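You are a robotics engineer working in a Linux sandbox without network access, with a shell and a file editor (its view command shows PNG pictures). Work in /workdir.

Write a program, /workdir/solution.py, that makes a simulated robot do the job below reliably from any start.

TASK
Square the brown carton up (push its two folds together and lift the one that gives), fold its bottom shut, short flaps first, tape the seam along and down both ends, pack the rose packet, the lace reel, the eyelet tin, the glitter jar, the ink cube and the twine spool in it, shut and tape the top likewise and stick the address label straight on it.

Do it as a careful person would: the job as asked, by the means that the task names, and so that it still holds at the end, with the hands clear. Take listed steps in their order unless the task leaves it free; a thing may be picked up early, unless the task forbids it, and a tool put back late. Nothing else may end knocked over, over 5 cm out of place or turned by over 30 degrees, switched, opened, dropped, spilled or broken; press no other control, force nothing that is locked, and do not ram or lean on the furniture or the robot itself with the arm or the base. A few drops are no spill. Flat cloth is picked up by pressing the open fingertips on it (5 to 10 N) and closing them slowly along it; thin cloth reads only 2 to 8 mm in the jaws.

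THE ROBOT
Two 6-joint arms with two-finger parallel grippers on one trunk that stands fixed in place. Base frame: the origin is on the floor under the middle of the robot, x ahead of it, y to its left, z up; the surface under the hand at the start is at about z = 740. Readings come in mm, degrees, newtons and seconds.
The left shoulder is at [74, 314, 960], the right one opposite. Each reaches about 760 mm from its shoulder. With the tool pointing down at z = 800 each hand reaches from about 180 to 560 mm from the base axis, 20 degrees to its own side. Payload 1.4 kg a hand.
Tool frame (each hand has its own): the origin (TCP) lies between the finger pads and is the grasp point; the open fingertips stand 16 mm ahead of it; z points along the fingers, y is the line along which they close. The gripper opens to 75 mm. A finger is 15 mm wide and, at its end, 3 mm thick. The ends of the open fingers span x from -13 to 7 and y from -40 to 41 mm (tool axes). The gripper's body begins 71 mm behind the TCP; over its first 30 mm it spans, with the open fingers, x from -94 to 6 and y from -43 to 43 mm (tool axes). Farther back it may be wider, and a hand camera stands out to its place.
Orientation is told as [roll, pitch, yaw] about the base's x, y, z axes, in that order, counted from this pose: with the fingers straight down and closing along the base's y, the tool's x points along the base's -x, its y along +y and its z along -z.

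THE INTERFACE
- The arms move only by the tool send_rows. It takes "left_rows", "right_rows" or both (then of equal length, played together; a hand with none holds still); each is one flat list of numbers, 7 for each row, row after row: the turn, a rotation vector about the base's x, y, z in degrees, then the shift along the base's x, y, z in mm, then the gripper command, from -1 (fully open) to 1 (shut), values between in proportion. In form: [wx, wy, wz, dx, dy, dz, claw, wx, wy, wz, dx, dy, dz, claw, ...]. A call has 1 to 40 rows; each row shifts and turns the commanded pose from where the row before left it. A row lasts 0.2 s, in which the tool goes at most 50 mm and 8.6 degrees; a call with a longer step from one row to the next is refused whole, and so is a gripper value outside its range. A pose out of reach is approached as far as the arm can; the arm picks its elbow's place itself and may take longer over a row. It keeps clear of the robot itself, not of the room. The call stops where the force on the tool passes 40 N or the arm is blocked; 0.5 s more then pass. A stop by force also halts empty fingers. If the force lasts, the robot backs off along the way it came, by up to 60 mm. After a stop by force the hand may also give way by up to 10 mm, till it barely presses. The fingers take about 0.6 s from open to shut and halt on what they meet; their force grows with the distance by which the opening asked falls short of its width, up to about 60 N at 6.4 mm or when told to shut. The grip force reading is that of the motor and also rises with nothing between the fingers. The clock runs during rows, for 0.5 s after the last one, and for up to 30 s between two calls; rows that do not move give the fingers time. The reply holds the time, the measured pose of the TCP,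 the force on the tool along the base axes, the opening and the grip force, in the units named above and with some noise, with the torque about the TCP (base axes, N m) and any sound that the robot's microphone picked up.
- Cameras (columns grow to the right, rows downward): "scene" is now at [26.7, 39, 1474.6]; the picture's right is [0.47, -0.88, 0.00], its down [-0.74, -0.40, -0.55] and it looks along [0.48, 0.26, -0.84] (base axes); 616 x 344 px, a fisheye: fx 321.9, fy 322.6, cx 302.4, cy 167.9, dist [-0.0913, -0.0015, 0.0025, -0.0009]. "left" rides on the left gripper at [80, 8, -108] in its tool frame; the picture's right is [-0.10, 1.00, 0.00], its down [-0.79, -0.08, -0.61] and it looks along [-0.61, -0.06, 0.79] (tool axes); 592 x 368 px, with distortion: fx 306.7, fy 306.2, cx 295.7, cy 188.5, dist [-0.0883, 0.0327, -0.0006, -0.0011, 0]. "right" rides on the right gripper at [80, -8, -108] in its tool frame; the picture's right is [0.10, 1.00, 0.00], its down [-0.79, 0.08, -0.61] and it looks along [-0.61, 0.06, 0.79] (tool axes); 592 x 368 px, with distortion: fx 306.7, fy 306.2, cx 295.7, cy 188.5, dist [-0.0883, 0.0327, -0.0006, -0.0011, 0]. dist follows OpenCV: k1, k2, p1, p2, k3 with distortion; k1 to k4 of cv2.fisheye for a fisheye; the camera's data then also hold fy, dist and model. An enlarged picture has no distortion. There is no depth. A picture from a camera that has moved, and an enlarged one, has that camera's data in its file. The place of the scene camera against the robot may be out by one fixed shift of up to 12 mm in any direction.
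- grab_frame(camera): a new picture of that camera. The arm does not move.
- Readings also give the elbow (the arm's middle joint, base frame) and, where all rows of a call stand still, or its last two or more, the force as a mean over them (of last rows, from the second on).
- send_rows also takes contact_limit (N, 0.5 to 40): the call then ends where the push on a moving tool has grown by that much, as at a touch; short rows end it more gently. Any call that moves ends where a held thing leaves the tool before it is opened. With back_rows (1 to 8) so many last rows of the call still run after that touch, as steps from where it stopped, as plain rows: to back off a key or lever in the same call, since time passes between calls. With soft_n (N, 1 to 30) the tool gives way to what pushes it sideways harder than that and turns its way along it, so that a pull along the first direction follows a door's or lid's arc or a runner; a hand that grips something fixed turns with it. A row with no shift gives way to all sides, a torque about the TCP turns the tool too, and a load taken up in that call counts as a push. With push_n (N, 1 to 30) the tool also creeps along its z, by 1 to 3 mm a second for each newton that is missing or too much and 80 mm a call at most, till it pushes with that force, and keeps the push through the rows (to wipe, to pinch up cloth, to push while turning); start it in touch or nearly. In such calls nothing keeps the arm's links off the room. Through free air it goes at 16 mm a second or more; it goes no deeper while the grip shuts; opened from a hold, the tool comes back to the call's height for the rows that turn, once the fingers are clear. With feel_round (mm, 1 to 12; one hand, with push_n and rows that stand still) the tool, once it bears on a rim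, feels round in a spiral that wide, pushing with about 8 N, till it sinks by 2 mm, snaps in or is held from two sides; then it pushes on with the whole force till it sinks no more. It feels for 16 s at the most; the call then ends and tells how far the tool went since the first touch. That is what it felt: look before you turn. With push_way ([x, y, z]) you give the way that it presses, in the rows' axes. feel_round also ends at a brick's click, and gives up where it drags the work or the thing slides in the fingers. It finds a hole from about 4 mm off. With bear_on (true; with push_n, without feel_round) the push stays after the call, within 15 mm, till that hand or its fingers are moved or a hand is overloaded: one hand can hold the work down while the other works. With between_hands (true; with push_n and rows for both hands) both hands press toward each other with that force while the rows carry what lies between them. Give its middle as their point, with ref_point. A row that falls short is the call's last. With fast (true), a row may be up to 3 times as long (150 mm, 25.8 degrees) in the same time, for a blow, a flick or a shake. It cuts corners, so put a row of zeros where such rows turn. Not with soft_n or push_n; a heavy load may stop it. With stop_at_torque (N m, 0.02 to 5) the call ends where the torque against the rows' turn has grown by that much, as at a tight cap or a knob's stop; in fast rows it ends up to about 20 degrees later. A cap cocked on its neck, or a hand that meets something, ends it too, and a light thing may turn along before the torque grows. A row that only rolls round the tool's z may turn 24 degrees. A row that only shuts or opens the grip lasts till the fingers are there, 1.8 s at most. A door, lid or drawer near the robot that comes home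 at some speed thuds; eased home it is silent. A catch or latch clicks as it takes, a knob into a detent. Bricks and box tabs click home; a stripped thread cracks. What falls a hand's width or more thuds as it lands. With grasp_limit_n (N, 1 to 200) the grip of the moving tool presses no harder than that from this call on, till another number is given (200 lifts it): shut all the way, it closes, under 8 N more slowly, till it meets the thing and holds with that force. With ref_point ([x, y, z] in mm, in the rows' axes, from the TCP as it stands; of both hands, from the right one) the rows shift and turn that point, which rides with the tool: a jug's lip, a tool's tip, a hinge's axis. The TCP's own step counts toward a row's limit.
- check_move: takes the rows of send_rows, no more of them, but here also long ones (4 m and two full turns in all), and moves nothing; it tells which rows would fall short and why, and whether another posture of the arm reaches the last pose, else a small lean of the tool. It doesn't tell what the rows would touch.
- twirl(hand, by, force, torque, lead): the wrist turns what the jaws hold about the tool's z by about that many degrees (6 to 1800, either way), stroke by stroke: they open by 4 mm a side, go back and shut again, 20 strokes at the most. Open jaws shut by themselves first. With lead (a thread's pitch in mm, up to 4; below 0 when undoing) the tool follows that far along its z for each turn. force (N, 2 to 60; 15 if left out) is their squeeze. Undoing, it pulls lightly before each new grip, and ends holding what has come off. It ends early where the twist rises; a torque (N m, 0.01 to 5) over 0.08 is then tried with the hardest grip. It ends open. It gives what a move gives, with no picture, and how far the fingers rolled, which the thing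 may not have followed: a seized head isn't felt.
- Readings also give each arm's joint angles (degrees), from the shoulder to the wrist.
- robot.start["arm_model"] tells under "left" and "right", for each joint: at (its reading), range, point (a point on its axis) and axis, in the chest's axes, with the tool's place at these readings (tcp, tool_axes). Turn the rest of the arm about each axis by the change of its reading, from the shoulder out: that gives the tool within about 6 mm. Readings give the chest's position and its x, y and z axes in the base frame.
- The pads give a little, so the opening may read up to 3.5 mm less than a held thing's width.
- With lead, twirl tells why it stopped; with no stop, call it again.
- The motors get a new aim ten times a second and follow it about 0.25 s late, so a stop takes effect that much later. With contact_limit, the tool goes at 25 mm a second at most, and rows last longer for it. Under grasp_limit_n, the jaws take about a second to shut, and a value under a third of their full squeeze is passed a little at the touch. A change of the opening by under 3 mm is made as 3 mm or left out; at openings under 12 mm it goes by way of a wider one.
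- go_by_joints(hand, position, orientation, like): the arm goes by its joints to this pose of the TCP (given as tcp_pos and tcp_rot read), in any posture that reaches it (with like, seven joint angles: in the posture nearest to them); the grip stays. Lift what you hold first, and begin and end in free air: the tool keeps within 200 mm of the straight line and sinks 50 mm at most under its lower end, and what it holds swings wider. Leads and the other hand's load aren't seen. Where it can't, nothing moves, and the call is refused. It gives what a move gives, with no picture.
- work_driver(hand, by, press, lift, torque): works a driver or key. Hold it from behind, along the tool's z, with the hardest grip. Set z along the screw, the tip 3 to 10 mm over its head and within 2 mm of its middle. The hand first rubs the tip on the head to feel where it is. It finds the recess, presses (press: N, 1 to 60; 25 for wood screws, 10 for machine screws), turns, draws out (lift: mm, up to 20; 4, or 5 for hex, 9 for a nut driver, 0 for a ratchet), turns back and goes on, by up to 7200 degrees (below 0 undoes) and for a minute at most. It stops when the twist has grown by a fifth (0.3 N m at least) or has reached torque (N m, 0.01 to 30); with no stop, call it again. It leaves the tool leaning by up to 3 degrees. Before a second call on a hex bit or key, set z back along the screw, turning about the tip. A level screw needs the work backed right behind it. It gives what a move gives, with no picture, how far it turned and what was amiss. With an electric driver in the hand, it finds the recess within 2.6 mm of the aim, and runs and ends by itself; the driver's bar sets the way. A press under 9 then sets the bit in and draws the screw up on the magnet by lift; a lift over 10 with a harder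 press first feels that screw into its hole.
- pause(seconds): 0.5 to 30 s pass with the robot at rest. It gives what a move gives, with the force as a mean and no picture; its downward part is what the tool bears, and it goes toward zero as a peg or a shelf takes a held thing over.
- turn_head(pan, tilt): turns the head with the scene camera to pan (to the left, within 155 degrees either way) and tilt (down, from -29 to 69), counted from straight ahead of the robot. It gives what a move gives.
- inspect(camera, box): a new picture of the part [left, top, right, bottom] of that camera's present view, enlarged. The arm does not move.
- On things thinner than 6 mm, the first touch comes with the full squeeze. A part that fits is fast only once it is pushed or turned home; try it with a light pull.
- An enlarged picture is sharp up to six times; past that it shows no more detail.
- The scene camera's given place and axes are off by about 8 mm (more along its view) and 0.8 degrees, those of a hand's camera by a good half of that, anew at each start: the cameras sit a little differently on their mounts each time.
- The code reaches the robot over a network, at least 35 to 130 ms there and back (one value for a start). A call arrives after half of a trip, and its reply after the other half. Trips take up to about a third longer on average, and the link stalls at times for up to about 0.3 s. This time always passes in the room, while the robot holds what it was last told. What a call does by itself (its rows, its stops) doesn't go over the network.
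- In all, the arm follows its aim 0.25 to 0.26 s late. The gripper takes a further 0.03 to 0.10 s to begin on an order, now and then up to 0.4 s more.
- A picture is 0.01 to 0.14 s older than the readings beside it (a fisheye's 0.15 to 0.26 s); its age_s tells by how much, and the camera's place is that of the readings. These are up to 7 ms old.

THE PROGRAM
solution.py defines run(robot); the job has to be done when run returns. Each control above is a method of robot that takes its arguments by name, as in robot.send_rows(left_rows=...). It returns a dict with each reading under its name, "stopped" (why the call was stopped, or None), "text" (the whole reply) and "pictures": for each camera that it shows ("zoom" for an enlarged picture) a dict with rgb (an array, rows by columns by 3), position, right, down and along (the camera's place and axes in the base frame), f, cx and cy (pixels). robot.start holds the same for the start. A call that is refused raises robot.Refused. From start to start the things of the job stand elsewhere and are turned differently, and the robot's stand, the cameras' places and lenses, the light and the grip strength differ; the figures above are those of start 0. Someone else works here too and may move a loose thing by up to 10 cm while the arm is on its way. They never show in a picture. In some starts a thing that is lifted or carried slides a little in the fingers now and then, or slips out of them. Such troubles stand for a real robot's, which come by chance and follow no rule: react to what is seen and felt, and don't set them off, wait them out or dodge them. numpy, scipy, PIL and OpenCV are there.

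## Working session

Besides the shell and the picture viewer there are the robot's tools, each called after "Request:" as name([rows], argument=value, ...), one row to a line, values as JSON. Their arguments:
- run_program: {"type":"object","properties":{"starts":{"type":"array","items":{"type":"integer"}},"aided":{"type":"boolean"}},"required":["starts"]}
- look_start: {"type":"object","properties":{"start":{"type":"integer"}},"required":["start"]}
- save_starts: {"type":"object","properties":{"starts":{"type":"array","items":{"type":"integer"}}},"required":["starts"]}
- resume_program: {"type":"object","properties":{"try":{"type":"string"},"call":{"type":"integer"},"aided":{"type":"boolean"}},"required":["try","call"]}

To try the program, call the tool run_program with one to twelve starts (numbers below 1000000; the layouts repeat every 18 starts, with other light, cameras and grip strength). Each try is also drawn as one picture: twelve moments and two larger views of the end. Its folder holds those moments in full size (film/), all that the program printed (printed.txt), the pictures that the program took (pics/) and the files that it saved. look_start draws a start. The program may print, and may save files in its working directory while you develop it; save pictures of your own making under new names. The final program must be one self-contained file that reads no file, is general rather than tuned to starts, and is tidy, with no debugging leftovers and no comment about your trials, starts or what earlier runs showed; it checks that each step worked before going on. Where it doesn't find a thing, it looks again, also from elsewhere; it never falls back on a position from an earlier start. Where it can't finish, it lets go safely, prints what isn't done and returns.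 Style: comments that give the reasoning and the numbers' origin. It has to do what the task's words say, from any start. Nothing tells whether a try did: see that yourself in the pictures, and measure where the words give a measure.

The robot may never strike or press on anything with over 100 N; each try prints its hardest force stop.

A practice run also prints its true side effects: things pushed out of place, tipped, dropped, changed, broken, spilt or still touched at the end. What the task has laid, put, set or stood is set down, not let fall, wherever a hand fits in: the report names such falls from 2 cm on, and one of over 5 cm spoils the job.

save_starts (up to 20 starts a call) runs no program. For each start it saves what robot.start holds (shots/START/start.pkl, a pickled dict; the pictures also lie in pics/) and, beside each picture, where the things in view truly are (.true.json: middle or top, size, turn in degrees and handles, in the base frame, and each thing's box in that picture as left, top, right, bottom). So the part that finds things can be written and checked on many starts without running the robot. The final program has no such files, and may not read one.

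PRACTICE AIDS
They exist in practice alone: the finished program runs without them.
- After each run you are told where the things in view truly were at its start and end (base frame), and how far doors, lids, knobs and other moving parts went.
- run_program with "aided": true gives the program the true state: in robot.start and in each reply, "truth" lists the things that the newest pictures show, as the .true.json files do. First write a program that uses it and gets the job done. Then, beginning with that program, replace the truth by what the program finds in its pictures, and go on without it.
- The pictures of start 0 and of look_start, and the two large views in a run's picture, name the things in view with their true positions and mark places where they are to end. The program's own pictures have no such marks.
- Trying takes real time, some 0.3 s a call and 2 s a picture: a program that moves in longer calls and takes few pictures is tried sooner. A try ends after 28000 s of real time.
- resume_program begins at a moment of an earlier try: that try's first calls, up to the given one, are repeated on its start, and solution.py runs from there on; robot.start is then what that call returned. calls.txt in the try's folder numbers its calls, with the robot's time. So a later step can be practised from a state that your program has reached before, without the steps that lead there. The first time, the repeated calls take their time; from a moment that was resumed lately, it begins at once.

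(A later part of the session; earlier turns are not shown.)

```bash
cd /workdir; cat src/07_things.py src/09_handling.py
```

```text
# --------------------------------------------------------------------------- loose things

# Colours as Cameras.hues gives them (the table is zero): the mean, and how far from it counts.
WHITE = vec((0.17, -0.12, 0.55), (0.12, 0.12, 0.28))
PALE = vec((0.19, -0.11, 0.20), (0.12, 0.11, 0.70))
TEAL = vec((-0.30, -0.09, -0.10), (0.20, 0.14, 0.80))
PINK = vec((0.55, -0.29, 0.08), (0.18, 0.14, 0.45))
GOLD = vec((0.45, 0.65, -0.25), (0.25, 0.33, 0.70))
PURPLE = vec((0.57, -0.80, -0.60), (0.33, 0.40, 1.00))
WOOD = vec((0.41, 0.25, 0.07), (0.14, 0.15, 0.40))
RED = vec((1.25, -0.08, -0.90), (0.42, 0.25, 0.90))
BOARD_COLOUR = vec((0.42, 0.21, -0.50), (0.20, 0.19, 3.00))
BLACK = vec((0.20, -0.15, -1.50), (0.25, 0.20, 0.75))


class Patch:
    """A level disc (size: radius) or rectangle (size: half sides) of one colour on a thing."""

    def __init__(self, colour, height, size, centre=(0, 0), hole=None):
        self.colour, self.height, self.size, self.centre, self.hole = colour, height, size, centre, hole
        self.radius = norm(vec(*centre)) + norm(np.atleast_1d(size))

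    def pattern(self, cells, cell):
        """Weights that score 1 where the patch has its colour and a 4 mm rim round it has not."""
        def beyond(size):
            return norm(cells - self.centre) - size if np.isscalar(size) else (np.abs(cells - self.centre) - size).max(-1)

        outward = beyond(self.size)
        if self.hole is not None:
            outward = np.maximum(outward, -beyond(self.hole))
        inside = np.clip(0.5 - outward / cell, 0, 1)
        rim = np.clip(0.5 - (outward - 4) / cell, 0, 1) - inside
        inside *= 0.1 + np.exp(np.minimum(outward, 0) / 4)        # the edge tells most about the place
        return (inside / inside.sum() - rim / rim.sum()).astype(np.float32)


class Thing:
    """Something to be found and handled.

    It looks the same when turned by `symmetry` (0 if round).  A match has to score `least`,
    which is about two thirds of what it scores in plain view.
    """

    def __init__(self, name, size, symmetry, least, patches):
        self.name, self.size, self.symmetry = name, vec(*size), symmetry
        self.least, self.patches = least, patches
        self.radius = norm(self.size[:2]) / 2 if symmetry else size[0] / 2
        self.height = size[2]
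        self.place = None

    def blocks(self, place=None):
        """A box round it, or two crossed ones for a round thing."""
        place, half = place or self.place, self.size / 2
        if self.symmetry:
            return [Block(place(0, 0, TABLE + half[2]), place.axes, half)]
        return [Block(place(0, 0, TABLE + half[2]), turn(EZ, yaw), half * (0.95, 0.5, 1)) for yaw in (0, 60, 120)]


class Gun(Thing):
    """The tape gun on its side.  Its frame: the handle's middle, u toward the roller."""

    def blocks(self, place=None):
        place = place or self.place
        parts = ((3, 0, 65, 13), (127, 28, 50, 50), (205, -16, 42, 32), (52, 38, 18, 28))
        return [Block(place(u, v, TABLE + 29), place.axes, (a, b, 29)) for u, v, a, b in parts]


def things_of_the_job():
    """Sizes and marks as measured in pictures."""
    return (
        Thing("rose packet", (85, 52, 34), 180, 0.45,
              [Patch(WHITE, 34, (37, 21)), Patch(TEAL, 34, (42.5, 26), hole=(37, 21))]),
        Thing("lace reel", (54, 54, 26), 0, 0.57, [Patch(WHITE, 26, 17.5), Patch(PINK, 26, 27, hole=17.5)]),
        Thing("eyelet tin", (52, 52, 26), 0, 0.6, [Patch(PALE, 26, 25.5)]),
        Thing("ink cube", (50, 50, 24), 90, 0.28, [Patch(PURPLE, 24, (25, 25)), Patch(PURPLE, 2, (25, 25))]),
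        Thing("glitter jar", (45, 45, 39), 0, 0.52, [Patch(WHITE, 40, 16), Patch(GOLD, 40, 22.5, hole=16)]),
        Thing("twine spool", (46, 46, 38), 0, 0.65, [Patch(WOOD, 38, 23)]),
        Gun("tape gun", (307, 125, 58), 360, 0.45,
            [Patch(RED, 57, 36, (127, 27.5)), Patch(BLACK, 55, 12.5, (233, -33)), Patch(RED, 42, (62, 12), (3, 0))]),
        Thing("address label", (114, 76, 75), 180, 0.55, [Patch(WHITE, 75, (57, 38))]))


class Terrain:
    """Where the table ends and where it holds things that are none of the job's."""

    XS, YS, CELL = np.arange(120, 880, 4), np.arange(-860, 620, 4), 4
    HEIGHT = TABLE + 62               # of the stapler, the tallest of those near the work

    def __init__(self, eyes, survey, known):
        points = grid(self.XS, self.YS, [TABLE])[:, :, 0]
        bare = eyes.is_table(survey, eyes.plan_view(survey, self.XS, self.YS)).astype(np.uint8)
        table = np.zeros_like(bare)
        cv2.fillConvexPoly(table, cv2.convexHull(cv2.findNonZero(cv2.morphologyEx(bare, cv2.MORPH_OPEN, np.ones((7, 7))))), 1)
        for block in known:
            grown = Block(block.centre, block.axes, block.half + 8)
            bare |= np.isfinite(grown.entry(survey.position, points - survey.position))
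        others = cv2.morphologyEx((1 - bare) & (table | (points[..., 0] > 620)), cv2.MORPH_OPEN, np.ones((4, 4)))
        self.to_edge, self.to_others = (self.CELL * (cv2.distanceTransform(free, cv2.DIST_L2, 5) - 0.5)
                                        for free in (table, 1 - others))
        self.near_edge = float(points[:, np.abs(self.YS + 50) < 200][table[:, np.abs(self.YS + 50) < 200] > 0, 0].min())

    def read(self, distances, points):
        return sample(distances, (points[..., 1::-1] - (self.YS[0], self.XS[0])) / self.CELL)

    def distance(self, points):
        return np.hypot(np.maximum(self.read(self.to_others, points), 0), np.maximum(points[..., 2] - self.HEIGHT, 0))


class Eyes(Cameras):
    """Finds things in pictures."""

    def likeness(self, view, rgb, colour):
        spread = colour[1] * ((1.25, 1.25, 2.2) if view.arm else 1)         # a hand shades what it looks at
        return 1 / (1 + (((self.hues(view, rgb) - colour[0]) / spread)**2).sum(-1)**3).astype(np.float32)

    def match(self, view, thing, centre, reach, cell, yaws, base=TABLE, taken=()):
        """Lays each patch's plane out flat and slides the patch over it: best score and place."""
        span = int(max(patch.radius for patch in thing.patches) / cell) + int(6 / cell)
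        ticks = [np.arange(-n - span, n + span + 1) * cell for n in (np.ones(2) * reach / cell).astype(int)]
        xs, ys = centre[0] + ticks[0], centre[1] + ticks[1]
        cells = grid(*[np.arange(-span, span + 1) * cell] * 2)
        letters = np.ones((1 + 2 * int(1.6 / cell),) * 2)         # closing wipes out the print
        maps = [cv2.morphologyEx(self.likeness(view, self.plan_view(view, xs, ys, base + patch.height), patch.colour),
                                 cv2.MORPH_CLOSE, letters) for patch in thing.patches]
        spots = grid(xs[span:-span], ys[span:-span], [TABLE])[:, :, 0]
        free = np.ones(spots.shape[:2], bool)
        for block in taken:
            free &= block.distance(spots) > 10
        best = (-1, None)
        for yaw in yaws:
            own = cells @ Place(ZERO, yaw).axes[:2, :2]
            scores = free * np.mean([cv2.matchTemplate(image, patch.pattern(own, cell), cv2.TM_CCORR)
                                     for image, patch in zip(maps, thing.patches)], 0)
            if scores.max() > best[0]:
                best = scores.max(), Place(spots[np.unravel_index(scores.argmax(), free.shape)], yaw)
        return best

    def find(self, view, thing, centre, reach, yaws=None, base=TABLE, taken=()):
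        """A thing's place within `reach` of a point, coarsely and then finely; None if not there."""
        size = max(patch.radius for patch in thing.patches)
        step = 200 / size if thing.symmetry else 0                # degrees that move its rim 3.5 mm
        low, high = yaws or (0, thing.symmetry)
        place = self.match(view, thing, centre, reach, 2, np.arange(low, high + 0.1, step or 1), base, taken)[1]
        for reach, cell, part in ((5, 1, 0.33), (2, 0.5, 0.1)):
            turns = np.unique(place.yaw + step * part * np.arange(-3, 4))
            score, place = self.match(view, thing, place.centre, reach, cell, turns, base)
        self.score = score
        return place if score > thing.least else None

    def contour(self, view, carton):
        """The carton's outline in a view: plate numbers, points in the plates' frames, and for each
        the way along the edge and the way out.  Only points that nothing hides or backs are kept."""
        plates, rows = carton.plates(), []
        for number, plate in enumerate(plates):
            eye = (view.position - plate.centre) @ plate.axes
            for along, out, side, face in itertools.product((0, 1), (0, 1), (-1, 1), (-1, 1)):
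                if along != out and (eye[out] * side > plate.half[out]) != (eye[2] * face > plate.half[2]):
                    count = int(plate.half[along] / 4)
                    points = np.zeros((count, 3)) + plate.half * (side * np.eye(3)[out] + face * EZ)
                    points[:, along] = np.linspace(4 - plate.half[along], plate.half[along] - 4, count)
                    rows += [np.r_[number, point, np.eye(3)[along], side * np.eye(3)[out] + face * EZ] for point in points]
        rows = np.array(rows)
        points, tangents, normals = on_plates(plates, rows)
        pixels, across = across_edges(view, points, tangents, 0.3 * normals)
        rays = view.rays(pixels + 2 * across)
        clear = np.isinf([plate.entry(view.position, view.rays(pixels + k * across)) for plate in plates for k in (2, 7)]).all(0)
        for arm in self.rig.arms:
            centres, radii = arm.balls(arm.joints)
            clear &= (norm(np.cross(rays[:, None], centres - view.position)) > radii + 6).all(1)
        return rows[clear & view.shows(points, 8)]

    def fit_carton(self, view, carton, loose, reach):
        """Shifts, turns and bends the carton's model onto its outline; None if it will not fit."""
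        board = cv2.GaussianBlur(self.likeness(view, cv2.GaussianBlur(view.rgb, (0, 0), 0.8), BOARD_COLOUR), (0, 0), 0.8)

        def outline(model, rows):
            points, tangents, normals = on_plates(model.plates(), rows)
            return across_edges(view, points, tangents, 0.3 * normals)

        rows = self.contour(view, carton)
        points, across = on_plates(carton.plates(), rows)[0], outline(carton, rows)[1]
        shifts = grid(*[np.arange(-reach, reach + 1, 5)] * 2, [0]).reshape(-1, 1, 3)
        best = (-1, None)
        for twist in np.arange(-1, 1.01, 0.2) * min(reach / 2, 30):
            pixels = view.pixels(carton.place.centre + (points - carton.place.centre) @ turn(EZ, twist).T + shifts)
            scores = (sample(board, pixels - 7 * across) * (1 - sample(board, pixels + 7 * across))).sum(1)
            if scores.max() > best[0]:
                best = scores.max(), carton.but(place=carton.place.moved((*shifts[scores.argmax(), 0, :2], twist)))
        carton, values = best[1], np.zeros(8)
        spreads = vec(15, 15, 5, *[15 if name in loose else 1 for name in ("corner", "short", "short", "long", "long")])
        for pixel_reach in (25, 16, 9, 5, 3):
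            rows = self.contour(view, carton.varied(values))
            pixels, across = outline(carton.varied(values), rows)
            steps = np.arange(-pixel_reach - 2, pixel_reach + 2.1, 0.5)
            offsets, heights = steepest(-np.gradient(profiles(board, pixels, across, steps), 0.5, axis=1), steps, pixel_reach)
            good = (heights > 0.12) & (np.abs(offsets) < pixel_reach)
            if good.sum() < 20:
                return None
            found = (pixels + offsets[:, None] * across)[good]
            values = fit(lambda v: ((view.pixels(on_plates(carton.varied(v).plates(), rows[good])[0]) - found) * across[good]).sum(1),
                         values, spreads, pixel_reach / 2.5, rounds=2)
        self.score, self.seen = good.mean(), (view, pixels, good)
        return carton.varied(values) if good.mean() > 0.6 else None

    def survey(self, low=(170, -820), high=(830, 570)):
        """Enlarged scene pictures of a part of the table, joined as if seen straight down."""
        counts = np.ceil(np.subtract(high, low) / 380).astype(int)
        xs, ys = (np.linspace(a, b, n + 1) for a, b, n in zip(low, high, counts))
        return self.stitch([self.take(around=grid(xs[i:i + 2] + (-15, 15), ys[j:j + 2] + (-15, 15), [TABLE]).reshape(-1, 3))
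                            for i in range(counts[0]) for j in range(counts[1])], low, high)

    def stitch(self, tiles, low, high, cell=0.7):
        xs, ys = np.arange(low[0], high[0] + 90, cell), np.arange(low[1] - 60, high[1] + 60, cell)
        rgb = 0
        for view in [self.corrected(self.latest["scene"])] + tiles:
            plan = self.plan_view(view, xs, ys)
            rgb = np.where(plan.any(-1, keepdims=True), plan, rgb)
        x, y, z = view.position
        joined = View(dict(rgb=rgb, position=view.position, right=EY, down=EX, along=-EZ, f=(z - TABLE) / cell,
                           cx=(y - ys[0]) / cell, cy=(x - xs[0]) / cell))
        joined.camera, joined.arm = "scene", None
        return joined


# ------------------------------------------------------------------- handling small things

GENTLE = 10                           # N: holds any of the six things and dents none
HOVER = 75                            # mm back from a grasp, where the hand's camera sees the thing


class Grasp:
    """How a hand holds a thing: it leans by `pitch` toward `yaw`, counted from the thing's own."""

    def __init__(self, arm, thing, yaw, pitch):
        self.arm, self.thing, self.yaw, self.pitch = arm, thing, yaw, pitch
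        self.opening = min(thing.size[1] + 20, FULL_OPEN)

    def at(self, place, base=TABLE):
        """The aim with the thing standing at a place.  The tips stay clear of what is under it."""
        axes = leaning(heading(place.yaw + self.yaw), self.pitch)
        pads = place(0, 0, base + self.thing.height / 3 + 9 * cos(self.pitch))
        return Aim(pads + axes @ vec(3, 0, 9), axes)


class Handling(Setup):
    """Picks things up, sets them down and drags them."""

    def fits(self, arm, aims, opening, ignore=()):
        """Room that a hand has at some aims close to the table, to limits and to other things."""
        room = arm.room(*aims)
        if room > 0:
            joints = [arm.solve(aim.tip, aim.axes)[0] for aim in aims]
            room = min(room, self.rig.gap(arm, joints, opening, TABLE - 8, ignore).min() + 3)
        return room

    def ease(self, grasp, place):
        aim = grasp.at(place)
        aims = aim, aim.back(HOVER), aim.shifted(50 * EZ)
        return self.fits(grasp.arm, aims, grasp.opening, [grasp.thing.name])

    def grasps(self, arm, thing, place, steepest_lean=45):
        """The best grasp for each lean that has one, the most upright and roomy first."""
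        outward = yaw_of(place.centre - arm.points[0]) - place.yaw
        yaws = np.arange(0, 360, thing.symmetry) if thing.symmetry else outward + np.arange(-90, 91, 15)
        rated = []
        for pitch in range(-10, steepest_lean + 1, 5):
            options = [Grasp(arm, thing, yaw, pitch) for yaw in yaws]
            room, grasp = max(((min(self.ease(g, place), 12) - abs(wrap(g.yaw - outward)) / 90, g)
                               for g in options), key=lambda pair: pair[0])
            if room > 1:
                rated.append((room - abs(pitch) / 2, grasp))
        return [grasp for _, grasp in sorted(rated, key=lambda pair: -pair[0])]

    def look_for(self, thing):
        """Finds a thing anew with the scene camera, near its old place and then anywhere."""
        self.rig.park()
        others = [block for name, blocks in self.rig.obstacles.items() if name != thing.name for block in blocks]
        near = [thing.place.centre + vec(x, y, TABLE) for x in (-190, 190) for y in (-190, 190)]
        place = (self.eyes.find(self.eyes.take(around=near), thing, thing.place.centre, 130, taken=others)
                 or self.eyes.find(self.eyes.survey(), thing, vec(470, -100, 0), (290, 600), taken=others))
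        if place is None:
            raise Trouble(f"the {thing.name} is not to be seen")
        self.note(thing, place)

    def still_there(self, arm, thing):
        """Checks a thing's place with the hand's camera; False if it has been moved far."""
        old = thing.place
        yaws = (old.yaw - 12, old.yaw + 12) if thing.symmetry else None
        place = self.eyes.find(self.eyes.take(arm), thing, old.centre, 12, yaws)
        if place is None:
            self.look_for(thing)
            return False
        self.note(thing, place if thing.symmetry else Place(place.centre, old.yaw))
        return True

    def pick(self, grasp):
        """Lifts a thing.  False, with the hand empty and clear, if the plan has to be made anew."""
        rig, arm, thing = self.rig, grasp.arm, grasp.thing
        rig.travel(arm, grasp.at(thing.place).back(HOVER), grasp.opening)
        if not self.still_there(arm, thing):
            return False
        aim = grasp.at(thing.place)
        rig.move(arm, aim.back(45))
        rig.settle(arm, within=1.5)
        if rig.move(arm, aim, may_stop=True, contact_limit=18):
            rig.grip(arm, 0, GENTLE)
            if self.holds(grasp) and rig.shift(arm, 50 * EZ, rest=1, may_stop=True) and self.holds(grasp):
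                middle = (thing.place(0, 0, TABLE + thing.height / 2) - aim.tip) @ aim.axes
                arm.cargo = vec((*middle, thing.radius))
                self.rig.obstacles[thing.name] = []
                return True
        self.let_go(grasp)
        self.look_for(thing)
        return False

    def holds(self, grasp):
        return -7 < grasp.arm.width - grasp.thing.size[1] < 3

    def let_go(self, grasp, opening=None):
        arm = grasp.arm
        self.rig.grip(arm, opening or grasp.opening)
        arm.cargo = arm.cargo[:0]
        self.rig.move(arm, arm.aim.back(HOVER - 15) if arm.aim.tip[2] < TABLE + 40 else arm.aim)

    def put(self, grasp, place):
        """Carries a held thing to a place on the table and sets it down."""
        rig, arm, aim = self.rig, grasp.arm, grasp.at(place)
        rig.travel(arm, aim.shifted(50 * EZ))
        rig.move(arm, aim.shifted(8 * EZ))
        rig.move(arm, aim.shifted(-EZ), step=3)
        self.let_go(grasp)
        self.note(grasp.thing, place)

    def pressing(self, place, spot, yaw, pitch):
        """The aim for both fingertips to lie on a spot (u, v, z) of a thing at a place."""
        axes = leaning(heading(place.yaw + yaw), pitch)
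        return Aim(place(*spot) - 7 * axes[:, 0], axes)

    def plan_drag(self, arm, name, start, end, spots, opening):
        """The spot, yaw and lean with which a hand best drags a thing; None if there is none."""
        end = Place(end.centre, start.yaw + wrap(end.yaw - start.yaw))
        outward = np.mean([yaw_of(place.centre - arm.points[0]) - place.yaw for place in (start, end)])
        best = (2, None)
        for spot in spots:
            for pitch in (20, 30, 40):
                for yaw in outward + vec(0, -20, 20, -40, 40):
                    aims = [self.pressing(place, spot, yaw, pitch) for place in (start, end)]
                    aims += [aims[0].toward(aims[1], 0.5)] + [aim.shifted(55 * EZ) for aim in aims]
                    rating = min(self.fits(arm, aims, opening, [name]), 15) - pitch / 20 + 2
                    if rating > best[0]:
                        best = rating, (spot, yaw, pitch)
        return best[1]

    def drag(self, arm, start, end, plan, opening, force):
        """Presses on a thing with both fingertips and slides it; they grip better than the table."""
        rig = self.rig
        first, last = (self.pressing(place, *plan) for place in (start, end))
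        rig.move(arm, first.shifted(8 * EZ))
        rig.settle(arm, within=1.5)
        height = rig.bear(arm, first, -force * EZ)[2] * EZ
        pull = 0.4 * force * unit(last.tip - first.tip + 1e-6)
        rig.move(arm, *[aim.shifted(height).pushing(pull - force * EZ) for aim in (first, last)], step=8, rest=1)
        rig.push_home(arm, force)
        rig.lift_off(arm, 50 * EZ)

    def room_at(self, thing, points, radius):
        """Gaps that a disc at each of some points on the table leaves to everything else."""
        terrain = self.rig.terrain
        room = np.minimum(terrain.distance(points), terrain.read(terrain.to_edge, points) + 15)
        for name, blocks in self.rig.obstacles.items():
            for block in blocks if name != thing.name else ():
                room = np.minimum(room, block.distance(points))
        return room - radius

    def plan_move(self, thing, keep_out):
        """A grasp, and a free place outside some blocks where the left hand can take it again."""
        spots = grid(np.arange(225, 680, 8), np.arange(0, 580, 8), [TABLE + 10]).reshape(-1, 3)
        radius = (thing.radius + thing.size[0] / 2) / 2
        room = self.room_at(thing, spots, radius)
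        usable = (room > 16) & (np.min([block.distance(spots) for block in keep_out], 0) > thing.radius + 3)
        stretch = np.maximum(norm(at_height(self.left.points[0], TABLE) - spots) - 450, 0)
        # Just enough room for fingers is best: that leaves the most for the things to come.
        cost = np.abs(room - 30) * np.where(room < 30, 2, 0.1) + stretch / 5 + norm(spots - thing.place.centre) / 60
        spots = spots[usable][np.argsort(cost[usable])]
        for arm in self.rig.arms:
            near = spots[norm(spots - at_height(arm.points[0], TABLE)) < 620]
            for grasp in self.grasps(arm, thing, thing.place):
                for spot in near[:150:3]:
                    for swing in (0, -30, 30, -60, 60):
                        place = Place(spot, yaw_of(spot - arm.points[0]) - grasp.yaw + swing)
                        if self.ease(grasp, place) > 4:
                            return grasp, place
        return None

    def plan_turn(self, thing):
        """For a box that lies too far off and askew: a drag after which a hand can take it."""
        for arm in sorted(self.rig.arms, key=lambda arm: norm(thing.place.centre - arm.points[0])):
            outward = yaw_of(thing.place.centre - arm.points[0])
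            yaw = thing.place.yaw + wrap(outward - thing.place.yaw, thing.symmetry or 1)
            ends = thing.place(0, 0, TABLE + 10) + grid(np.arange(-90, 21, 10), np.arange(-90, 91, 10), [0]).reshape(-1, 3)
            ways = np.linspace(thing.place(0, 0, TABLE + 10), ends, 5)[1:]
            room = self.room_at(thing, ways, thing.radius)
            cost = norm(ends - arm.points[0]) / 8 - np.minimum(room[-1], 25) - 3 * np.minimum(room.min(0), 0)
            for end in ends[np.argsort(cost)[:6]]:
                place = Place(end, yaw)
                if self.grasps(arm, thing, place):
                    plan = self.plan_drag(arm, thing.name, thing.place, place, [(0, 0, TABLE + thing.height)], 30)
                    if plan:
                        return arm, place, plan
        return None

    def move_aside(self, thing, keep_out):
        """Takes a thing to the left, out of some blocks.  False if there is no way to do it now."""
        for _ in range(5):
            move = self.plan_move(thing, keep_out)
            if move:
                self.rig.park(*[arm for arm in self.rig.arms if arm is not move[0].arm])
                if self.pick(move[0]):
                    self.put(*move)
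                    return True
                continue
            twist = self.plan_turn(thing)
            if twist is None:
                return False
            arm, end, plan = twist
            self.rig.park(*[other for other in self.rig.arms if other is not arm])
            self.rig.travel(arm, self.pressing(thing.place, *plan).shifted(55 * EZ), 30)
            if self.still_there(arm, thing):
                self.drag(arm, thing.place, end, plan, 30, 5)
                self.note(thing, end)
                self.look_for(thing)
        return False
```

```bash
cd /workdir; cat src/10_flat.py src/11_fold.py
```

```text
# ---------------------------------------------------------------- making room, squaring up

WORK_X = 395.0                        # nearer, the base plate is in the tape gun's way


class Squaring(Handling):
    """Brings the flat carton to where both hands work well, and squares it up there."""

    def choose_places(self):
        """As far right as the gun allows, for the things to be packed lie on the left."""
        for y in range(-30, 101, 10):
            # The left hand needs 25 mm of table in front of the carton, the right one room beside it.
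            place = Place(vec(max(390, self.rig.terrain.near_edge + 162), y, 0), -90)
            fold = np.array([place(LENGTH / 2 + WIDTH, v, TABLE + 10) for v in range(-140, 141, 20)])
            aims = [self.under_fold(place, 0, -20, 36), self.under_fold(place, 16, 20, 52)]
            if (min(block.distance(fold).min() for block in self.gun.blocks()) > 15
                    and self.fits(self.right, aims, FULL_OPEN, ["carton"] + [item.name for item in self.items]) > 4):
                break
        self.flat_place = place
        self.work = vec(WORK_X, np.clip(y - 40, -45, 20), 0)

    def flat_footprint(self, place):
        return Block(place(WIDTH / 2, 0, TABLE), place.axes, ((LENGTH + WIDTH) / 2 + 12, FLAP + 62, 50))

    def keep_out(self):
        """Where the flat carton will slide, the left hand will stop it, and the carton will stand."""
        start, end = self.carton.place, self.flat_place
        way = [Place(start.centre + share * (end.centre - start.centre), start.yaw + share * (end.yaw - start.yaw))
               for share in np.linspace(0, 1, 5)]
        return [*map(self.flat_footprint, way), Block(end(-150, 30, TABLE), end.axes, (65, 65, 50)),
                Block(at_height(self.work, TABLE) - 400 * EY, np.eye(3), (400, 565, 50))]

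    def in_the_way(self, blocks):
        return sorted((item for item in self.items
                       if min(block.distance(item.place(0, 0, TABLE)) for block in blocks) < item.radius - 4),
                      key=lambda item: item.place.centre[1])

    def make_room(self):
        """Moves the things that are in the way; the far ones may have to wait for the carton's move."""
        self.choose_places()
        for _ in range(2):
            for item in self.in_the_way(self.keep_out()):
                self.move_aside(item, self.keep_out())
        left_over = self.in_the_way(self.keep_out()[1:5])
        if left_over:
            raise Trouble(f"the {left_over[0].name} cannot be got out of the carton's way")
        self.slide_flat_carton()
        for item in self.in_the_way(self.keep_out()):
            if not self.move_aside(item, self.keep_out()):
                raise Trouble(f"the {item.name} cannot be got out of the way")

    def see_flat_carton(self):
        """Locates the flat carton with the scene camera."""
        eyes = self.eyes
        self.rig.park()
        place = eyes.find_flat_carton()
        view = eyes.take(around=[place(u, v, TABLE) for u in (-150, 320) for v in (-165, 165)])
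        values = np.zeros(3)
        for reach in (25, 10, 4):
            edges = eyes.flat_edges(view, place.moved(values), reach)
            if len(edges[0]) < 40:
                raise Trouble("the flat carton's edges do not show")
            values = fit(lambda v: outline_misses(view, place.moved(v), edges), values, vec(30, 30, 6), reach / 3)
        self.note_carton(self.carton.but(place=place.moved(values)))
        return self.carton.place

    def slide_flat_carton(self):
        arm, goal = self.right, self.flat_place
        spots = [(WIDTH / 2 + 25, v, TABLE + 13) for v in (-70, 0)]
        for _ in range(4):
            place = self.see_flat_carton()
            distance, twist = place.off(goal)
            if distance < 10 and twist < 3:
                return
            plan = self.plan_drag(arm, "carton", place, goal, spots, FULL_OPEN)
            if plan is None:
                break
            self.rig.travel(arm, self.pressing(place, *plan).shifted(70 * EZ), FULL_OPEN)
            self.drag(arm, place, goal, plan, FULL_OPEN, 8)
        raise Trouble("the flat carton could not be slid into place")

    def under_fold(self, place, angle, depth, lean, force=0):
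        """The right hand's lower finger, reaching `depth` past the right fold as that rises by `angle`.

        Any force goes toward the left fold; one that went higher would only tip the whole tube.
        """
        axes = leaning(-place.u, lean, -place.v)
        fold = place(LENGTH / 2 + (WIDTH + 2) * cos(angle), -15, TABLE + BOARD + WIDTH * sin(angle))
        point = fold + axes @ vec(0, -3, depth)
        point[2] = max(point[2], TABLE + 3)
        return finger_aim(point, axes, -1).pushing(force * unit(place(-LENGTH / 2, -15, TABLE) - fold), point)

    def at_left_fold(self, place, u, lean, z=TABLE + 6):
        return Aim(place(u, -10, z), leaning(place.u, lean, -place.v))

    def on_top_wall(self, place, angle, lean, above=0):
        """The right hand astride the upper right corner, its upper finger on the top wall."""
        point = place(50, -5, TABLE + 6 + 172 * sin(angle) + above)
        return finger_aim(point, leaning(-place.u, lean, -place.v), 1)

    def pin_lower_layer(self):
        """Sets a left fingertip on the lower long flap, which sticks out 3.5 mm from the short one above."""
        rig, arm, place = self.rig, self.left, self.carton.place
        edge = -SHORT_WALL / 2 - FLAP

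        def pin(v, z):
            return finger_aim(place(35, v, z + 1), leaning(place.v, 38, -place.u), -1)

        rig.travel(arm, pin(edge - 14, TABLE + 75), FULL_OPEN)
        rig.move(arm, pin(edge - 14, TABLE + 5), step=15)
        table = TABLE + rig.bear(arm, pin(edge - 14, TABLE), -5 * EZ)[2]
        for further in (0, 4, 8):
            # The tip goes into the gap between the layers, till it nudges the carton, and then down.
            rig.move(arm, arm.aim.slack(), pin(edge - 9 + further, table + 5.5), step=3)
            rig.settle(arm)
            rig.move(arm, pin(edge + 5 + further, table + 5.5), pin(edge + 7 + further, table + BOARD), step=2)
            if rig.bear(arm, arm.aim.shifted(1.5 * place.v), -14 * EZ)[2] > -1.7:
                return
        rig.lift_off(arm, 70 * EZ)
        raise Trouble("the finger does not get on the carton's lower layer")

    def open_tube(self):
        """Pushing the folds together only jams a tube that lies dead flat, so the right fold is
        first lifted a little while the lower layer is pinned; then the push raises it."""
        rig, left, right = self.rig, self.left, self.right
        place = self.carton.place
        beside = self.under_fold(place, 0, 0, 36).shifted(10 * place.u)
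        rig.travel(right, beside.shifted(70 * EZ), FULL_OPEN)
        rig.move(right, beside.shifted(3 * EZ), step=15)
        beside = beside.shifted(rig.bear(right, beside.shifted(-2 * EZ), -4 * EZ)[2] * EZ)
        rig.move(right, beside.shifted(2 * EZ), step=3)
        self.pin_lower_layer()
        self.mark("pinned")
        rig.move(right, beside.shifted(-6 * place.u))
        rig.settle(right)
        lifting = [self.under_fold(place, *at).pushing(2 * (EZ - place.u)) for at in ((6, 14, 36), (14, 20, 40), (16, 22, 52))]
        rig.move(right, beside.shifted(-19 * place.u), *lifting, step=4)
        rig.wait(5)                                             # the creases creep, and keep more of it
        self.mark("primed")
        rig.follow({left: [left.aim.slack().shifted(shift) for shift in (4 * EZ, 14 * EZ - 10 * place.v)],
                    right: [right.aim.slack()]}, step=3)
        rig.shift(left, 70 * EZ - 6 * place.v, step=25)
        self.note_carton(self.carton.but(corner=15))
        rig.travel(left, self.at_left_fold(place, -138, 25, TABLE + 100), 0)
        rig.move(left, self.at_left_fold(place, -138, 25, TABLE + 5), step=12)
        rig.settle(left)
        rig.move(left, self.at_left_fold(place, -124, 25, TABLE + 5).pushing(place.u), step=4)
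        rig.bear(left, self.at_left_fold(place, -124, 25, TABLE + 1), -10 * EZ)
        self.mark("stop")
        # The fold would slide up a finger that leans far, so the hand rights itself to push.
        stop = left.aim
        for angle, lean, force in ((16, 35, 3), (16, 20, 7), (17, 20, 16), (24, 20, 12), (32, 20, 8), (45, 20, 5), (60, 20, 4)):
            rig.follow({right: [self.under_fold(place, angle, 7 + lean / 3, lean, force)],
                        left: [stop.pushing(0.7 * force * place.u)]}, step=5)
            self.mark(f"a{angle}")
        rig.follow({right: [self.under_fold(place, angle, 14, 16, 3) for angle in (75, 90)],
                    left: [self.at_left_fold(place, -124, lean).pushing(2 * place.u) for lean in (30, 36)]}, step=6)
        self.mark("square")

    def over_bend(self):
        """Let go at 90 degrees, the tube falls back to 30.  Bent to its limit of 135, it keeps 90."""
        rig, left, right = self.rig, self.left, self.right
        place = self.carton.place
        stages = ((91, 38, 3), (100, 45, 2), (110, 52, 0), (120, 58, -2))    # corner, left lean, right height
        rig.follow({right: [self.on_top_wall(place, angle, 12, above) for angle, _, above in stages],
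                    left: [self.at_left_fold(place, -122 - 172 * cos(angle), lean) for angle, lean, _ in stages]}, step=6)
        self.mark("bent")
        rig.shift(left, -30 * place.u + 8 * EZ, step=6)
        rig.move(left, self.at_left_fold(place, -150, 58, TABLE + 70), self.at_left_fold(place, -250, 30, TABLE + 180), step=25)
        rig.move(right, self.on_top_wall(place, 128, 10), self.on_top_wall(place, 135, 8).pushing(-10 * EZ), step=5)
        rig.wait(12)
        self.mark("held")
        rig.move(right, *[self.on_top_wall(place, angle, 5) for angle in (130, 115, 90)], step=6)
        rig.shift(right, 30 * EZ + 15 * place.u, step=6)
        rig.move(right, Aim(right.aim.tip + 130 * place.u, leaning(place.v, 20)), step=25)
        self.note_carton(self.carton.but(place=Place(place(107, 0, 0), place.yaw), corner=93))

    def see_carton(self, expected, loose=(), park=True):
        """Locates the carton with the scene camera; `loose` names the angles that are in doubt."""
        if park:
            self.rig.park()
        corners = np.array([plate.centre + plate.axes @ (plate.half * (a, b, 0))
                            for plate in expected.plates() for a in (-1, 1) for b in (-1, 1)])
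        for margin, reach in ((35, 20), (130, 115)):
            view = self.eyes.take(around=np.r_[corners + margin * (EX + EY), corners - margin * (EX + EY)])
            carton = self.eyes.fit_carton(view, expected, loose, reach)
            if carton:
                self.note_carton(carton)
                if margin < 50:
                    return carton
                return self.see_carton(carton, loose, False)
        raise Trouble("the carton does not look as it should")

    def mark(self, word):
        pass


# ------------------------------------------------------------- standing up, folding flaps

PINCH = 20                            # N on the board


class Folding(Squaring):
    """Stands the carton up, turns it and folds its upper flaps.

    A hand can only push a flap sideways, for the far flap is out of reach from behind.  So the
    short flaps are folded with the carton crosswise, and the long ones after a quarter turn.
    """

    def pinch(self, aim, depth):
        """Takes a flap with the left hand."""
        rig, arm = self.rig, self.left
        rig.travel(arm, aim.back(depth), 48)
        rig.move(arm, aim.back(depth / 2))
        rig.settle(arm, within=1.5)
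        rig.move(arm, aim)
        if not 1.5 < rig.grip(arm, 0, PINCH) < 6:
            self.unpinch(-depth * aim.axes[:, 2])
            raise Trouble("the fingers missed the carton's flap")

    def unpinch(self, retreat):
        self.rig.grip(self.left, 45)
        self.rig.shift(self.left, retreat)

    def stand_up(self):
        """Lifts the lying tube by its upper bottom flap and sets it on end, bottom up."""
        place, corner = self.carton.place, self.carton.corner
        middle = place(WIDTH / 2 * cos(corner), 0, TABLE + BOARD + WIDTH / 2)
        tip = place(20 + WIDTH * cos(corner), -110, TABLE + WIDTH * sin(corner) + 1.5 * BOARD)
        flat = tool_axes(place.v * cos(50) + place.u * sin(50), -place.u)      # in the flap's plane

        def carrying(tipped, share, lift):
            rotation = turn(EZ, share * (-90 - place.yaw)) @ turn(-place.u, tipped)
            height = TABLE + (LONG_WALL / 2 + FLAP) * sin(tipped) + (WIDTH / 2 + BOARD) * cos(tipped) + lift
            centre = at_height(middle + share * (self.work - middle), height)
            return Aim(centre + rotation @ (tip - middle), rotation @ flat).pushing(1.1 * EZ, centre)

        # The hand cannot lie level here, so it bends the flap up till the tube follows.
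        self.pinch(Aim(tip, turn(-place.u, 18) @ flat), 52)
        self.mark("pinched")
        stages = ((14, 0, 6), (25, 0.3, 15), (45, 0.7, 22), (65, 1, 22), (85, 1, 20), (90, 1, 15))
        self.rig.move(self.left, *[carrying(*stage) for stage in stages], step=12)
        self.rig.move(self.left, carrying(90, 1, 1).slack(), step=4)
        self.unpinch(42 * EZ + 50 * EY)
        self.note_carton(Carton(Place(self.work, -90), corner=corner))

    def on_flap(self, outward, hinge, radius, angle, lean, camera_side, force, away=0):
        """A shut hand on a flap that is folded in by `angle`, `radius` from its hinge."""
        along, normal = EZ * cos(angle) - outward * sin(angle), outward * cos(angle) + EZ * sin(angle)
        tip = hinge + radius * along + (4 + away) * normal
        return Aim(tip, leaning(-outward, lean, camera_side)).pushing(-force * normal)

    def on_shorts(self, angles, away=0):
        carton, paths = self.carton, {}
        for arm in self.rig.arms:
            outward = carton.place.u * arm.side * np.sign(carton.place.u[1])
            hinge = carton.place(0, 0, carton.middle + SHORT_WALL / 2) + outward * (LENGTH + BOARD) / 2
            # The hand rights itself to stay off the rim, but leans enough to clear the other hand.
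            paths[arm] = [self.on_flap(outward, hinge, 62, angle, np.interp(angle, (0, 90, 130, 150, 170), (55, 35, 30, 22, 12)),
                                       outward, 0 if away else np.interp(angle, (0, 60), (0, 3.5)),
                                       away + np.interp(angle, (100, 140), (0, 3))) for angle in angles]
        return paths

    def fold_shorts(self, deepest=158):
        """A crease keeps about 0.6 of the angle it was held at, so the flaps go far into the box."""
        rig = self.rig
        for arm, (aim,) in self.on_shorts([0], 40).items():
            rig.travel(arm, aim, 0)
        rig.follow(self.on_shorts([0, 15, 30, 45, 60, 75, 90, 105, 120, 135, 147, deepest]), step=7)
        rig.wait(10)
        self.mark("shorts")
        rig.follow(self.on_shorts([147, 135, 120, 105, 90]), step=10)
        rig.follow(self.on_shorts([80, 60], 25), step=12)
        self.note_carton(self.carton.but(short=(92, 92)))

    def quarter_turn(self, sense, lift):
        """Turns the carton by the long flap that is on the far side when it stands crosswise."""
        old = self.carton.place
        start = Place(old.centre, (90 if sense > 0 else 180) + wrap(old.yaw - (90 if sense > 0 else 180), 180))
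        end = Place(self.work, 180 if sense > 0 else 90)

        def holding(share, up):
            place = Place(start.centre + share * (end.centre - start.centre), start.yaw + share * (end.yaw - start.yaw))
            return Aim(place(20, -(WIDTH + BOARD) / 2, self.carton.rim + FLAP - 24 + up), leaning(-place.u, 50))

        self.pinch(holding(0, 0), 75)
        self.rig.move(self.left, *[holding(share, lift) for share in np.linspace(0, 1, 7)], step=12)
        self.rig.move(self.left, holding(1, 0), step=4)
        self.unpinch(42 * EZ + 50 * end.u)
        self.note_carton(self.carton.but(place=Place(end.centre, old.yaw + end.yaw - start.yaw)))

    def seam(self):
        """The carton's place with u pointing away from the robot."""
        return Place(self.carton.place.centre, wrap(self.carton.place.yaw, 180))

    def on_longs(self, angles, away=0):
        place, paths = self.seam(), {}
        for arm in self.rig.arms:
            outward = place.v * arm.side
            hinge = place(0, arm.side * (WIDTH + BOARD) / 2, self.carton.rim)
            paths[arm] = [self.on_flap(outward, hinge, 55, angle, np.interp(angle, (0, 90), (55, 40)), -place.u,
                                       0 if away else np.interp(angle, (0, 60, 80, 90), (0, 4, 6, 10)), away) for angle in angles]
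        return paths

    def astride(self, across, above, force=0):
        """The left hand with one open finger on each long flap, near the robot's end of the seam."""
        place = self.seam()
        axes = leaning(heading(place.yaw - 35), 35)
        return Aim(place(-70, across, self.carton.top + 3 + above) + 3 * axes[:, 0], axes).pushing(-force * EZ)

    def fold_longs(self):
        """The long flaps spring back, so the left hand ends up holding both."""
        rig, left, right = self.rig, self.left, self.right
        for arm, (aim,) in self.on_longs([0], 40).items():
            rig.travel(arm, aim, 0)
        rig.follow(self.on_longs([0, 15, 30, 45, 60, 70, 80, 90]), step=6, rest=2)
        self.mark("longs")
        if max(arm.lag[2] for arm in rig.arms) > 7:
            rig.follow(self.on_longs([70, 45, 20], 15))
            raise Trouble("the long flaps jam on the short ones")
        rig.wait(3)
        rig.move(left, *self.on_longs([75, 60])[left], *self.on_longs([50], 35)[left], step=10)
        left.jaws = FULL_OPEN
        rig.move(left, self.astride(8, 80), step=20)
        rig.move(left, self.astride(8, 35), self.astride(0, 1), self.astride(0, 0, 14), step=5, rest=1)
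        self.mark("astride")
        self.note_carton(self.carton.but(long=(90, 90), short=(90, 90)))
        rig.move(right, right.aim.slack().shifted(25 * EZ - 10 * self.seam().v), step=6)
        rig.shift(right, 40 * EZ - 120 * self.seam().v, step=25)
```

```bash
cd /workdir/dev2; for f in ed.py mk.py s1.py stage.py spy.py lib.py off.py v.py; do echo "#### $f"; cat $f; done
```

```text
#### ed.py
def sub(f,a,b,n=1):
    f=f if '/' in f else '/workdir/src/'+f
    s=open(f).read(); assert s.count(a)>=1,(f,a[:60]); open(f,'w').write(s.replace(a,b) if n==0 else s.replace(a,b,n))
def cut(f,a,z,b):
    "replace from a up to (not including) z"
    f=f if '/' in f else '/workdir/src/'+f
    s=open(f).read(); i=s.index(a); j=s.index(z,i+1) if z else len(s); open(f,'w').write(s[:i]+b+s[j:])
#### mk.py
#!/usr/bin/env python3
"mk.py STAGES.py [last] [run checkpoint]: joins src and the harness into solution.py"
import sys,glob,base64,zlib,re,pickle,py_compile
a=sys.argv[1:]; src=''.join(open(f).read() for f in sorted(glob.glob('/workdir/src/[0-9]*.py')))
top=re.findall(r'^class (\w+)',src,re.M)[-1]; state=''
if len(a)>3:
    raw=open(f'/workdir/runs/{a[2]}/k_{a[3]}.pkl','rb').read(); state=base64.b64encode(zlib.compress(raw)).decode(); print('resume',a[2],'call',dict(pickle.loads(raw)[1])['n'])
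d='/workdir/dev2/'
open('/workdir/solution.py','w').write(src+open(d+'spy.py').read()+f'TOP={top}\nLAST={a[1] if len(a)>1 else None!r}\nSTATE={state!r}\n'+open(d+'stage.py').read()+open(d+a[0]).read())
py_compile.compile('/workdir/solution.py',doraise=True)
#### s1.py
def run(robot):
    play(robot,[('cal',lambda j:j.calibrate()),('survey',lambda j:j.survey()),('room',lambda j:j.make_room()),('open',loud(lambda j:j.open_tube())),('bend',loud(lambda j:j.over_bend())),
     ('seeL',lambda j:j.see_carton(j.carton,['corner'])),('stand',loud(lambda j:j.stand_up())),('seeS',lambda j:j.see_carton(j.carton,['corner'])),('shorts',loud(lambda j:j.fold_shorts())),
     ('seeT',lambda j:j.see_carton(j.carton,['short'])),('turn',lambda j:j.quarter_turn(1,16)),('seeU',lambda j:j.see_carton(j.carton)),('longs',loud(lambda j:j.fold_longs()))])
#### stage.py
ABBR=lambda n:''.join(w[0] for w in n.split()[2:])
_follow=Rig.follow
def follow(s,paths,**k):
    try: return _follow(s,paths,**k)
    finally:
        if VERBOSE[0]: log('    f',s.robot.n,*[f'{a.name[0]} {a.aim.tip} F{a.aim.force} lag{a.lag} read{vec(*s.reply[a.name+"_wrist_force"]).round()} w{a.width}' for a in paths],*s.sounds[follow.n:]); follow.n=len(s.sounds)
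follow.n=0; Rig.follow=follow; VERBOSE=[False]
def loud(f):
    def g(j):
        VERBOSE[0]=True
        try: f(j)
        finally: VERBOSE[0]=False
    return g
class Dev(TOP):
    pics=0
    def mark(s,word):
        spy=s.rig.robot
        if not spy.truth: log('  @',word,spy.n); return
        r=spy.grab_frame(camera='scene'); cv2.imwrite(f'm{spy.n:03d}_{word}.png',r['pictures']['scene']['rgb'][...,::-1]); c=spy.now.get('brown carton')
        log('  @',word,spy.n,'t%.0f'%spy.clock,*((c['centre'],c['yaw'],c['tilt']) if c else ()),*['%s=%g'%(ABBR(k),t['now']) for k,t in spy.now.items() if k.startswith('brown carton') and 'now' in t and abs(t['now'])>2 and k[13:]!='back wall'],
            *[f'| {a.name[0]} {a.lag} F{vec(*s.rig.reply[a.name+"_wrist_force"]).round()} w{a.width}' for a in s.rig.arms if np.abs(a.joints-PARKED).max()>6])
    def see_flat_carton(s):
        p=super().see_flat_carton(); log('  flat',p.centre[:2],round(p.yaw,1),s.rig.robot.now.get('brown carton',{}).get('centre')); return p
    def see_carton(s,expected,*a,**k):
        try: c=super().see_carton(expected,*a,**k)
        finally:
            if hasattr(s.eyes,'seen'):
                v,px,good=s.eyes.seen; im=v.rgb.copy()
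                for p,g in zip(px,good): cv2.circle(im,(int(p[0]+.5),int(p[1]+.5)),1,(0,255,255) if g else (255,0,0),-1)
                cv2.imwrite(f'c{s.rig.robot.n:03d}.png',im[...,::-1]); pickle.dump(freeze(dict(view=v,expected=expected,a=a,hues=s.eyes.table_hues,q=[x.reading for x in s.rig.arms])),open(f'c{s.rig.robot.n:03d}.pkl','wb')); del s.eyes.seen
        log('  see',s.rig.robot.n,c.place.centre[:2],'%.1f corner %.1f'%(c.place.yaw,c.corner),vec(*c.short),vec(*c.long),'score %.2f'%s.eyes.score,'off %.0f %.0f'%expected.place.off(c.place)); s.mark('seen'); return c
    def pick(s,g):
        ok=super().pick(g); log('  pick',g.thing.name,g.arm.name,g.pitch,ok,g.arm.width,'score %.2f'%s.eyes.score,s.rig.robot.n); return ok
    def put(s,g,p): super().put(g,p); log('  put',p.centre[:2])
    def drag(s,arm,a,b,*k): log('  drag',a.centre[:2],round(a.yaw,1),b.centre[:2],round(b.yaw,1),k); loud(lambda j:TOP.drag(s,arm,a,b,*k))(s)
def checkpoint(job,name):
    drop=lambda d,*k:{a:b for a,b in d.items() if a not in k}
    e=drop(vars(job.eyes),'seen'); e['latest']={}
    S=dict(job=drop(vars(job),'views','view'),rig=drop(vars(job.rig),'reply'),eyes=e,arms=[vars(a) for a in job.rig.arms],n=job.rig.robot.n,name=name,truth=job.rig.robot.truth)
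    pickle.dump(freeze(S),open(f'k_{name}.pkl','wb')); log('==',name,'call',S['n'],'t%.0f'%job.rig.robot.clock)
def play(robot,stages):
    spy=Spy(robot); job=Dev(spy); t0=time.time(); first=0
    if STATE:
        import zlib; D=restore(job,pickle.loads(zlib.decompress(base64.b64decode(STATE)))); spy.n=D['n']; first=[k for k,_ in stages].index(D['name'])+1 if D['name'] in dict(stages) else 0
    try:
        for name,f in stages[first:]:
            f(job); checkpoint(job,name)
            if name==LAST: break
    except Exception: log('\n'.join([l[:200] for l in traceback.format_exc().splitlines() if l.startswith('  File') or not l.startswith(' ')][-6:])); job.mark('fail'); checkpoint(job,'fail')
    log('real %.0f'%(time.time()-t0))
#### spy.py


# ---- dev harness
import pickle, builtins, time, base64, traceback, json
np.set_printoptions(precision=1, suppress=True, linewidth=200)
_out = open('out.txt', 'w')
def log(*a): builtins.print(*a, file=_out, flush=True)
class Spy:
    def __init__(s, robot, n=0):
        s.robot, s.n, s.start, s.Refused = robot, n, robot.start, robot.Refused
        s.truth, s.clock, s.now = {}, robot.start.get('clock', 0), {}; s.note(robot.start)
    def note(s, r):
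        if r.get('truth'):
            s.now = {t['name']: t for t in r['truth']}; s.truth.update(s.now)
        s.clock = r.get('clock', s.clock)
        for l in r.get('text', '').split('\n'):
            if 'out of reach' in l: log('   !', s.n, l[:160])
        if r.get('stopped'): log('   ! stopped', s.n, str(r['stopped'])[:100])
    def __getattr__(s, name):
        f = getattr(s.robot, name)
        def call(**k):
            s.n += 1; r = f(**k); s.note(r); return r
        return call
def freeze(o):
    if isinstance(o, Spy): return ('@spy',)
    if isinstance(o, Arm): return ('@arm', o.name)
    if isinstance(o, Rig): return ('@rig',)
    if type(o).__name__ in ('Cameras', 'Eyes', 'TrueEyes'): return ('@eyes',)
    if isinstance(o, dict): return ('@dict', [(freeze(k), freeze(v)) for k, v in o.items()])
    if isinstance(o, (list, tuple)): return ('@list' if isinstance(o, list) else '@tuple', [freeze(v) for v in o])
    if hasattr(o, '__dict__') and type(o).__name__ in globals(): return ('@obj', type(o).__name__, freeze(vars(o)))
    return o
def thaw(o, refs):
    if not isinstance(o, tuple): return o
    if o[0] == '@dict': return {thaw(k, refs): thaw(v, refs) for k, v in o[1]}
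    if o[0] == '@list': return [thaw(v, refs) for v in o[1]]
    if o[0] == '@tuple': return tuple(thaw(v, refs) for v in o[1])
    if o[0] == '@obj':
        x = object.__new__(globals()[o[1]]); vars(x).update(thaw(o[2], refs)); return x
    return refs[o[-1]]
def restore(job, frozen):
    rig=job.rig; D=thaw(frozen,{'left':rig.left,'right':rig.right,'@rig':rig,'@eyes':job.eyes,'@spy':rig.robot})
    vars(job).update(D['job']); vars(rig).update(D['rig']); vars(job.eyes).update(D['eyes'])
    for a,v in zip(rig.arms,D['arms']): vars(a).update(v)
    return D
#### lib.py
import glob,pickle,json,sys,time,os
exec(''.join(open(f).read() for f in sorted(glob.glob('/workdir/src/[0-9]*.py'))))
np.set_printoptions(precision=1,suppress=True,linewidth=190)
def save(im,name='/tmp/a.png'): cv2.imwrite(name,np.ascontiguousarray(im[...,::-1]))
def mont(ims,cols,w=None):
    if w: ims=[cv2.resize(i,(w,int(i.shape[0]*w/i.shape[1])),interpolation=cv2.INTER_AREA if w<i.shape[1] else cv2.INTER_CUBIC) for i in ims]
    H=max(i.shape[0] for i in ims);W=max(i.shape[1] for i in ims)
    M=np.zeros((H*((len(ims)+cols-1)//cols),W*cols,3),np.uint8)
    for k,i in enumerate(ims): M[k//cols*H:k//cols*H+i.shape[0],k%cols*W:k%cols*W+i.shape[1]]=i if i.ndim==3 else i[...,None]
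    save(M)
def dots(im,px,col=(255,0,255),k=1,r=1):
    for u in px: cv2.circle(im,(int((u[0]+.5)*k*16-8),int((u[1]+.5)*k*16-8)),r*16,col,-1,cv2.LINE_AA,4)
    return im
def text(im,s):
    im=im.copy(); cv2.putText(im,s,(4,18),0,.55,(255,255,0),2); return im
#### off.py
exec(open('/workdir/dev2/lib.py').read())
_src=open('/workdir/dev2/spy.py').read().replace("_out = open('out.txt', 'w')","_out=sys.stdout"); exec(_src)
def load(path,n=0):
    class R: start=pickle.load(open(f'/workdir/shots/{n%18}/start.pkl','rb'))
    rig=Rig(R); eyes=(Eyes if 'Eyes' in globals() else Cameras)(rig)
    D=thaw(pickle.load(open(path,'rb')),{'left':rig.left,'right':rig.right,'@rig':rig,'@eyes':eyes,'@spy':R})
    return rig,eyes,D
def ring(place):
    o,n=flat_outline(); return place.centre+((o+n*25)*[1,1,0]+TABLE*EZ)@place.axes.T
NAMES=['rose packet','lace reel','eyelet tin','glitter jar','ink cube','twine spool']
def truth_map(t,place):
    "maps true xy/yaw into my frame, given the carton in both"
    d=place.yaw-t['yaw']; return lambda o,key='centre': Place(place.centre+turn(EZ,d)@(at_height(np.ravel(o[key]),0)-at_height(t['centre'],0)),o.get('yaw',0)+d)
def loadjob(path,n=0,cls=None):
    class R: start=pickle.load(open(f'/workdir/shots/{n%18}/start.pkl','rb'))
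    job=(cls or globals().get('Job') or Setup)(R); D=restore(job,pickle.load(open(path,'rb'))); return job,D
#### v.py
exec(open('/workdir/dev2/lib.py').read())
import sys
fs=sys.argv[3:]
mont([text(cv2.imread(f)[...,::-1],os.path.basename(f)) for f in fs],int(sys.argv[1]),int(sys.argv[2]))
```

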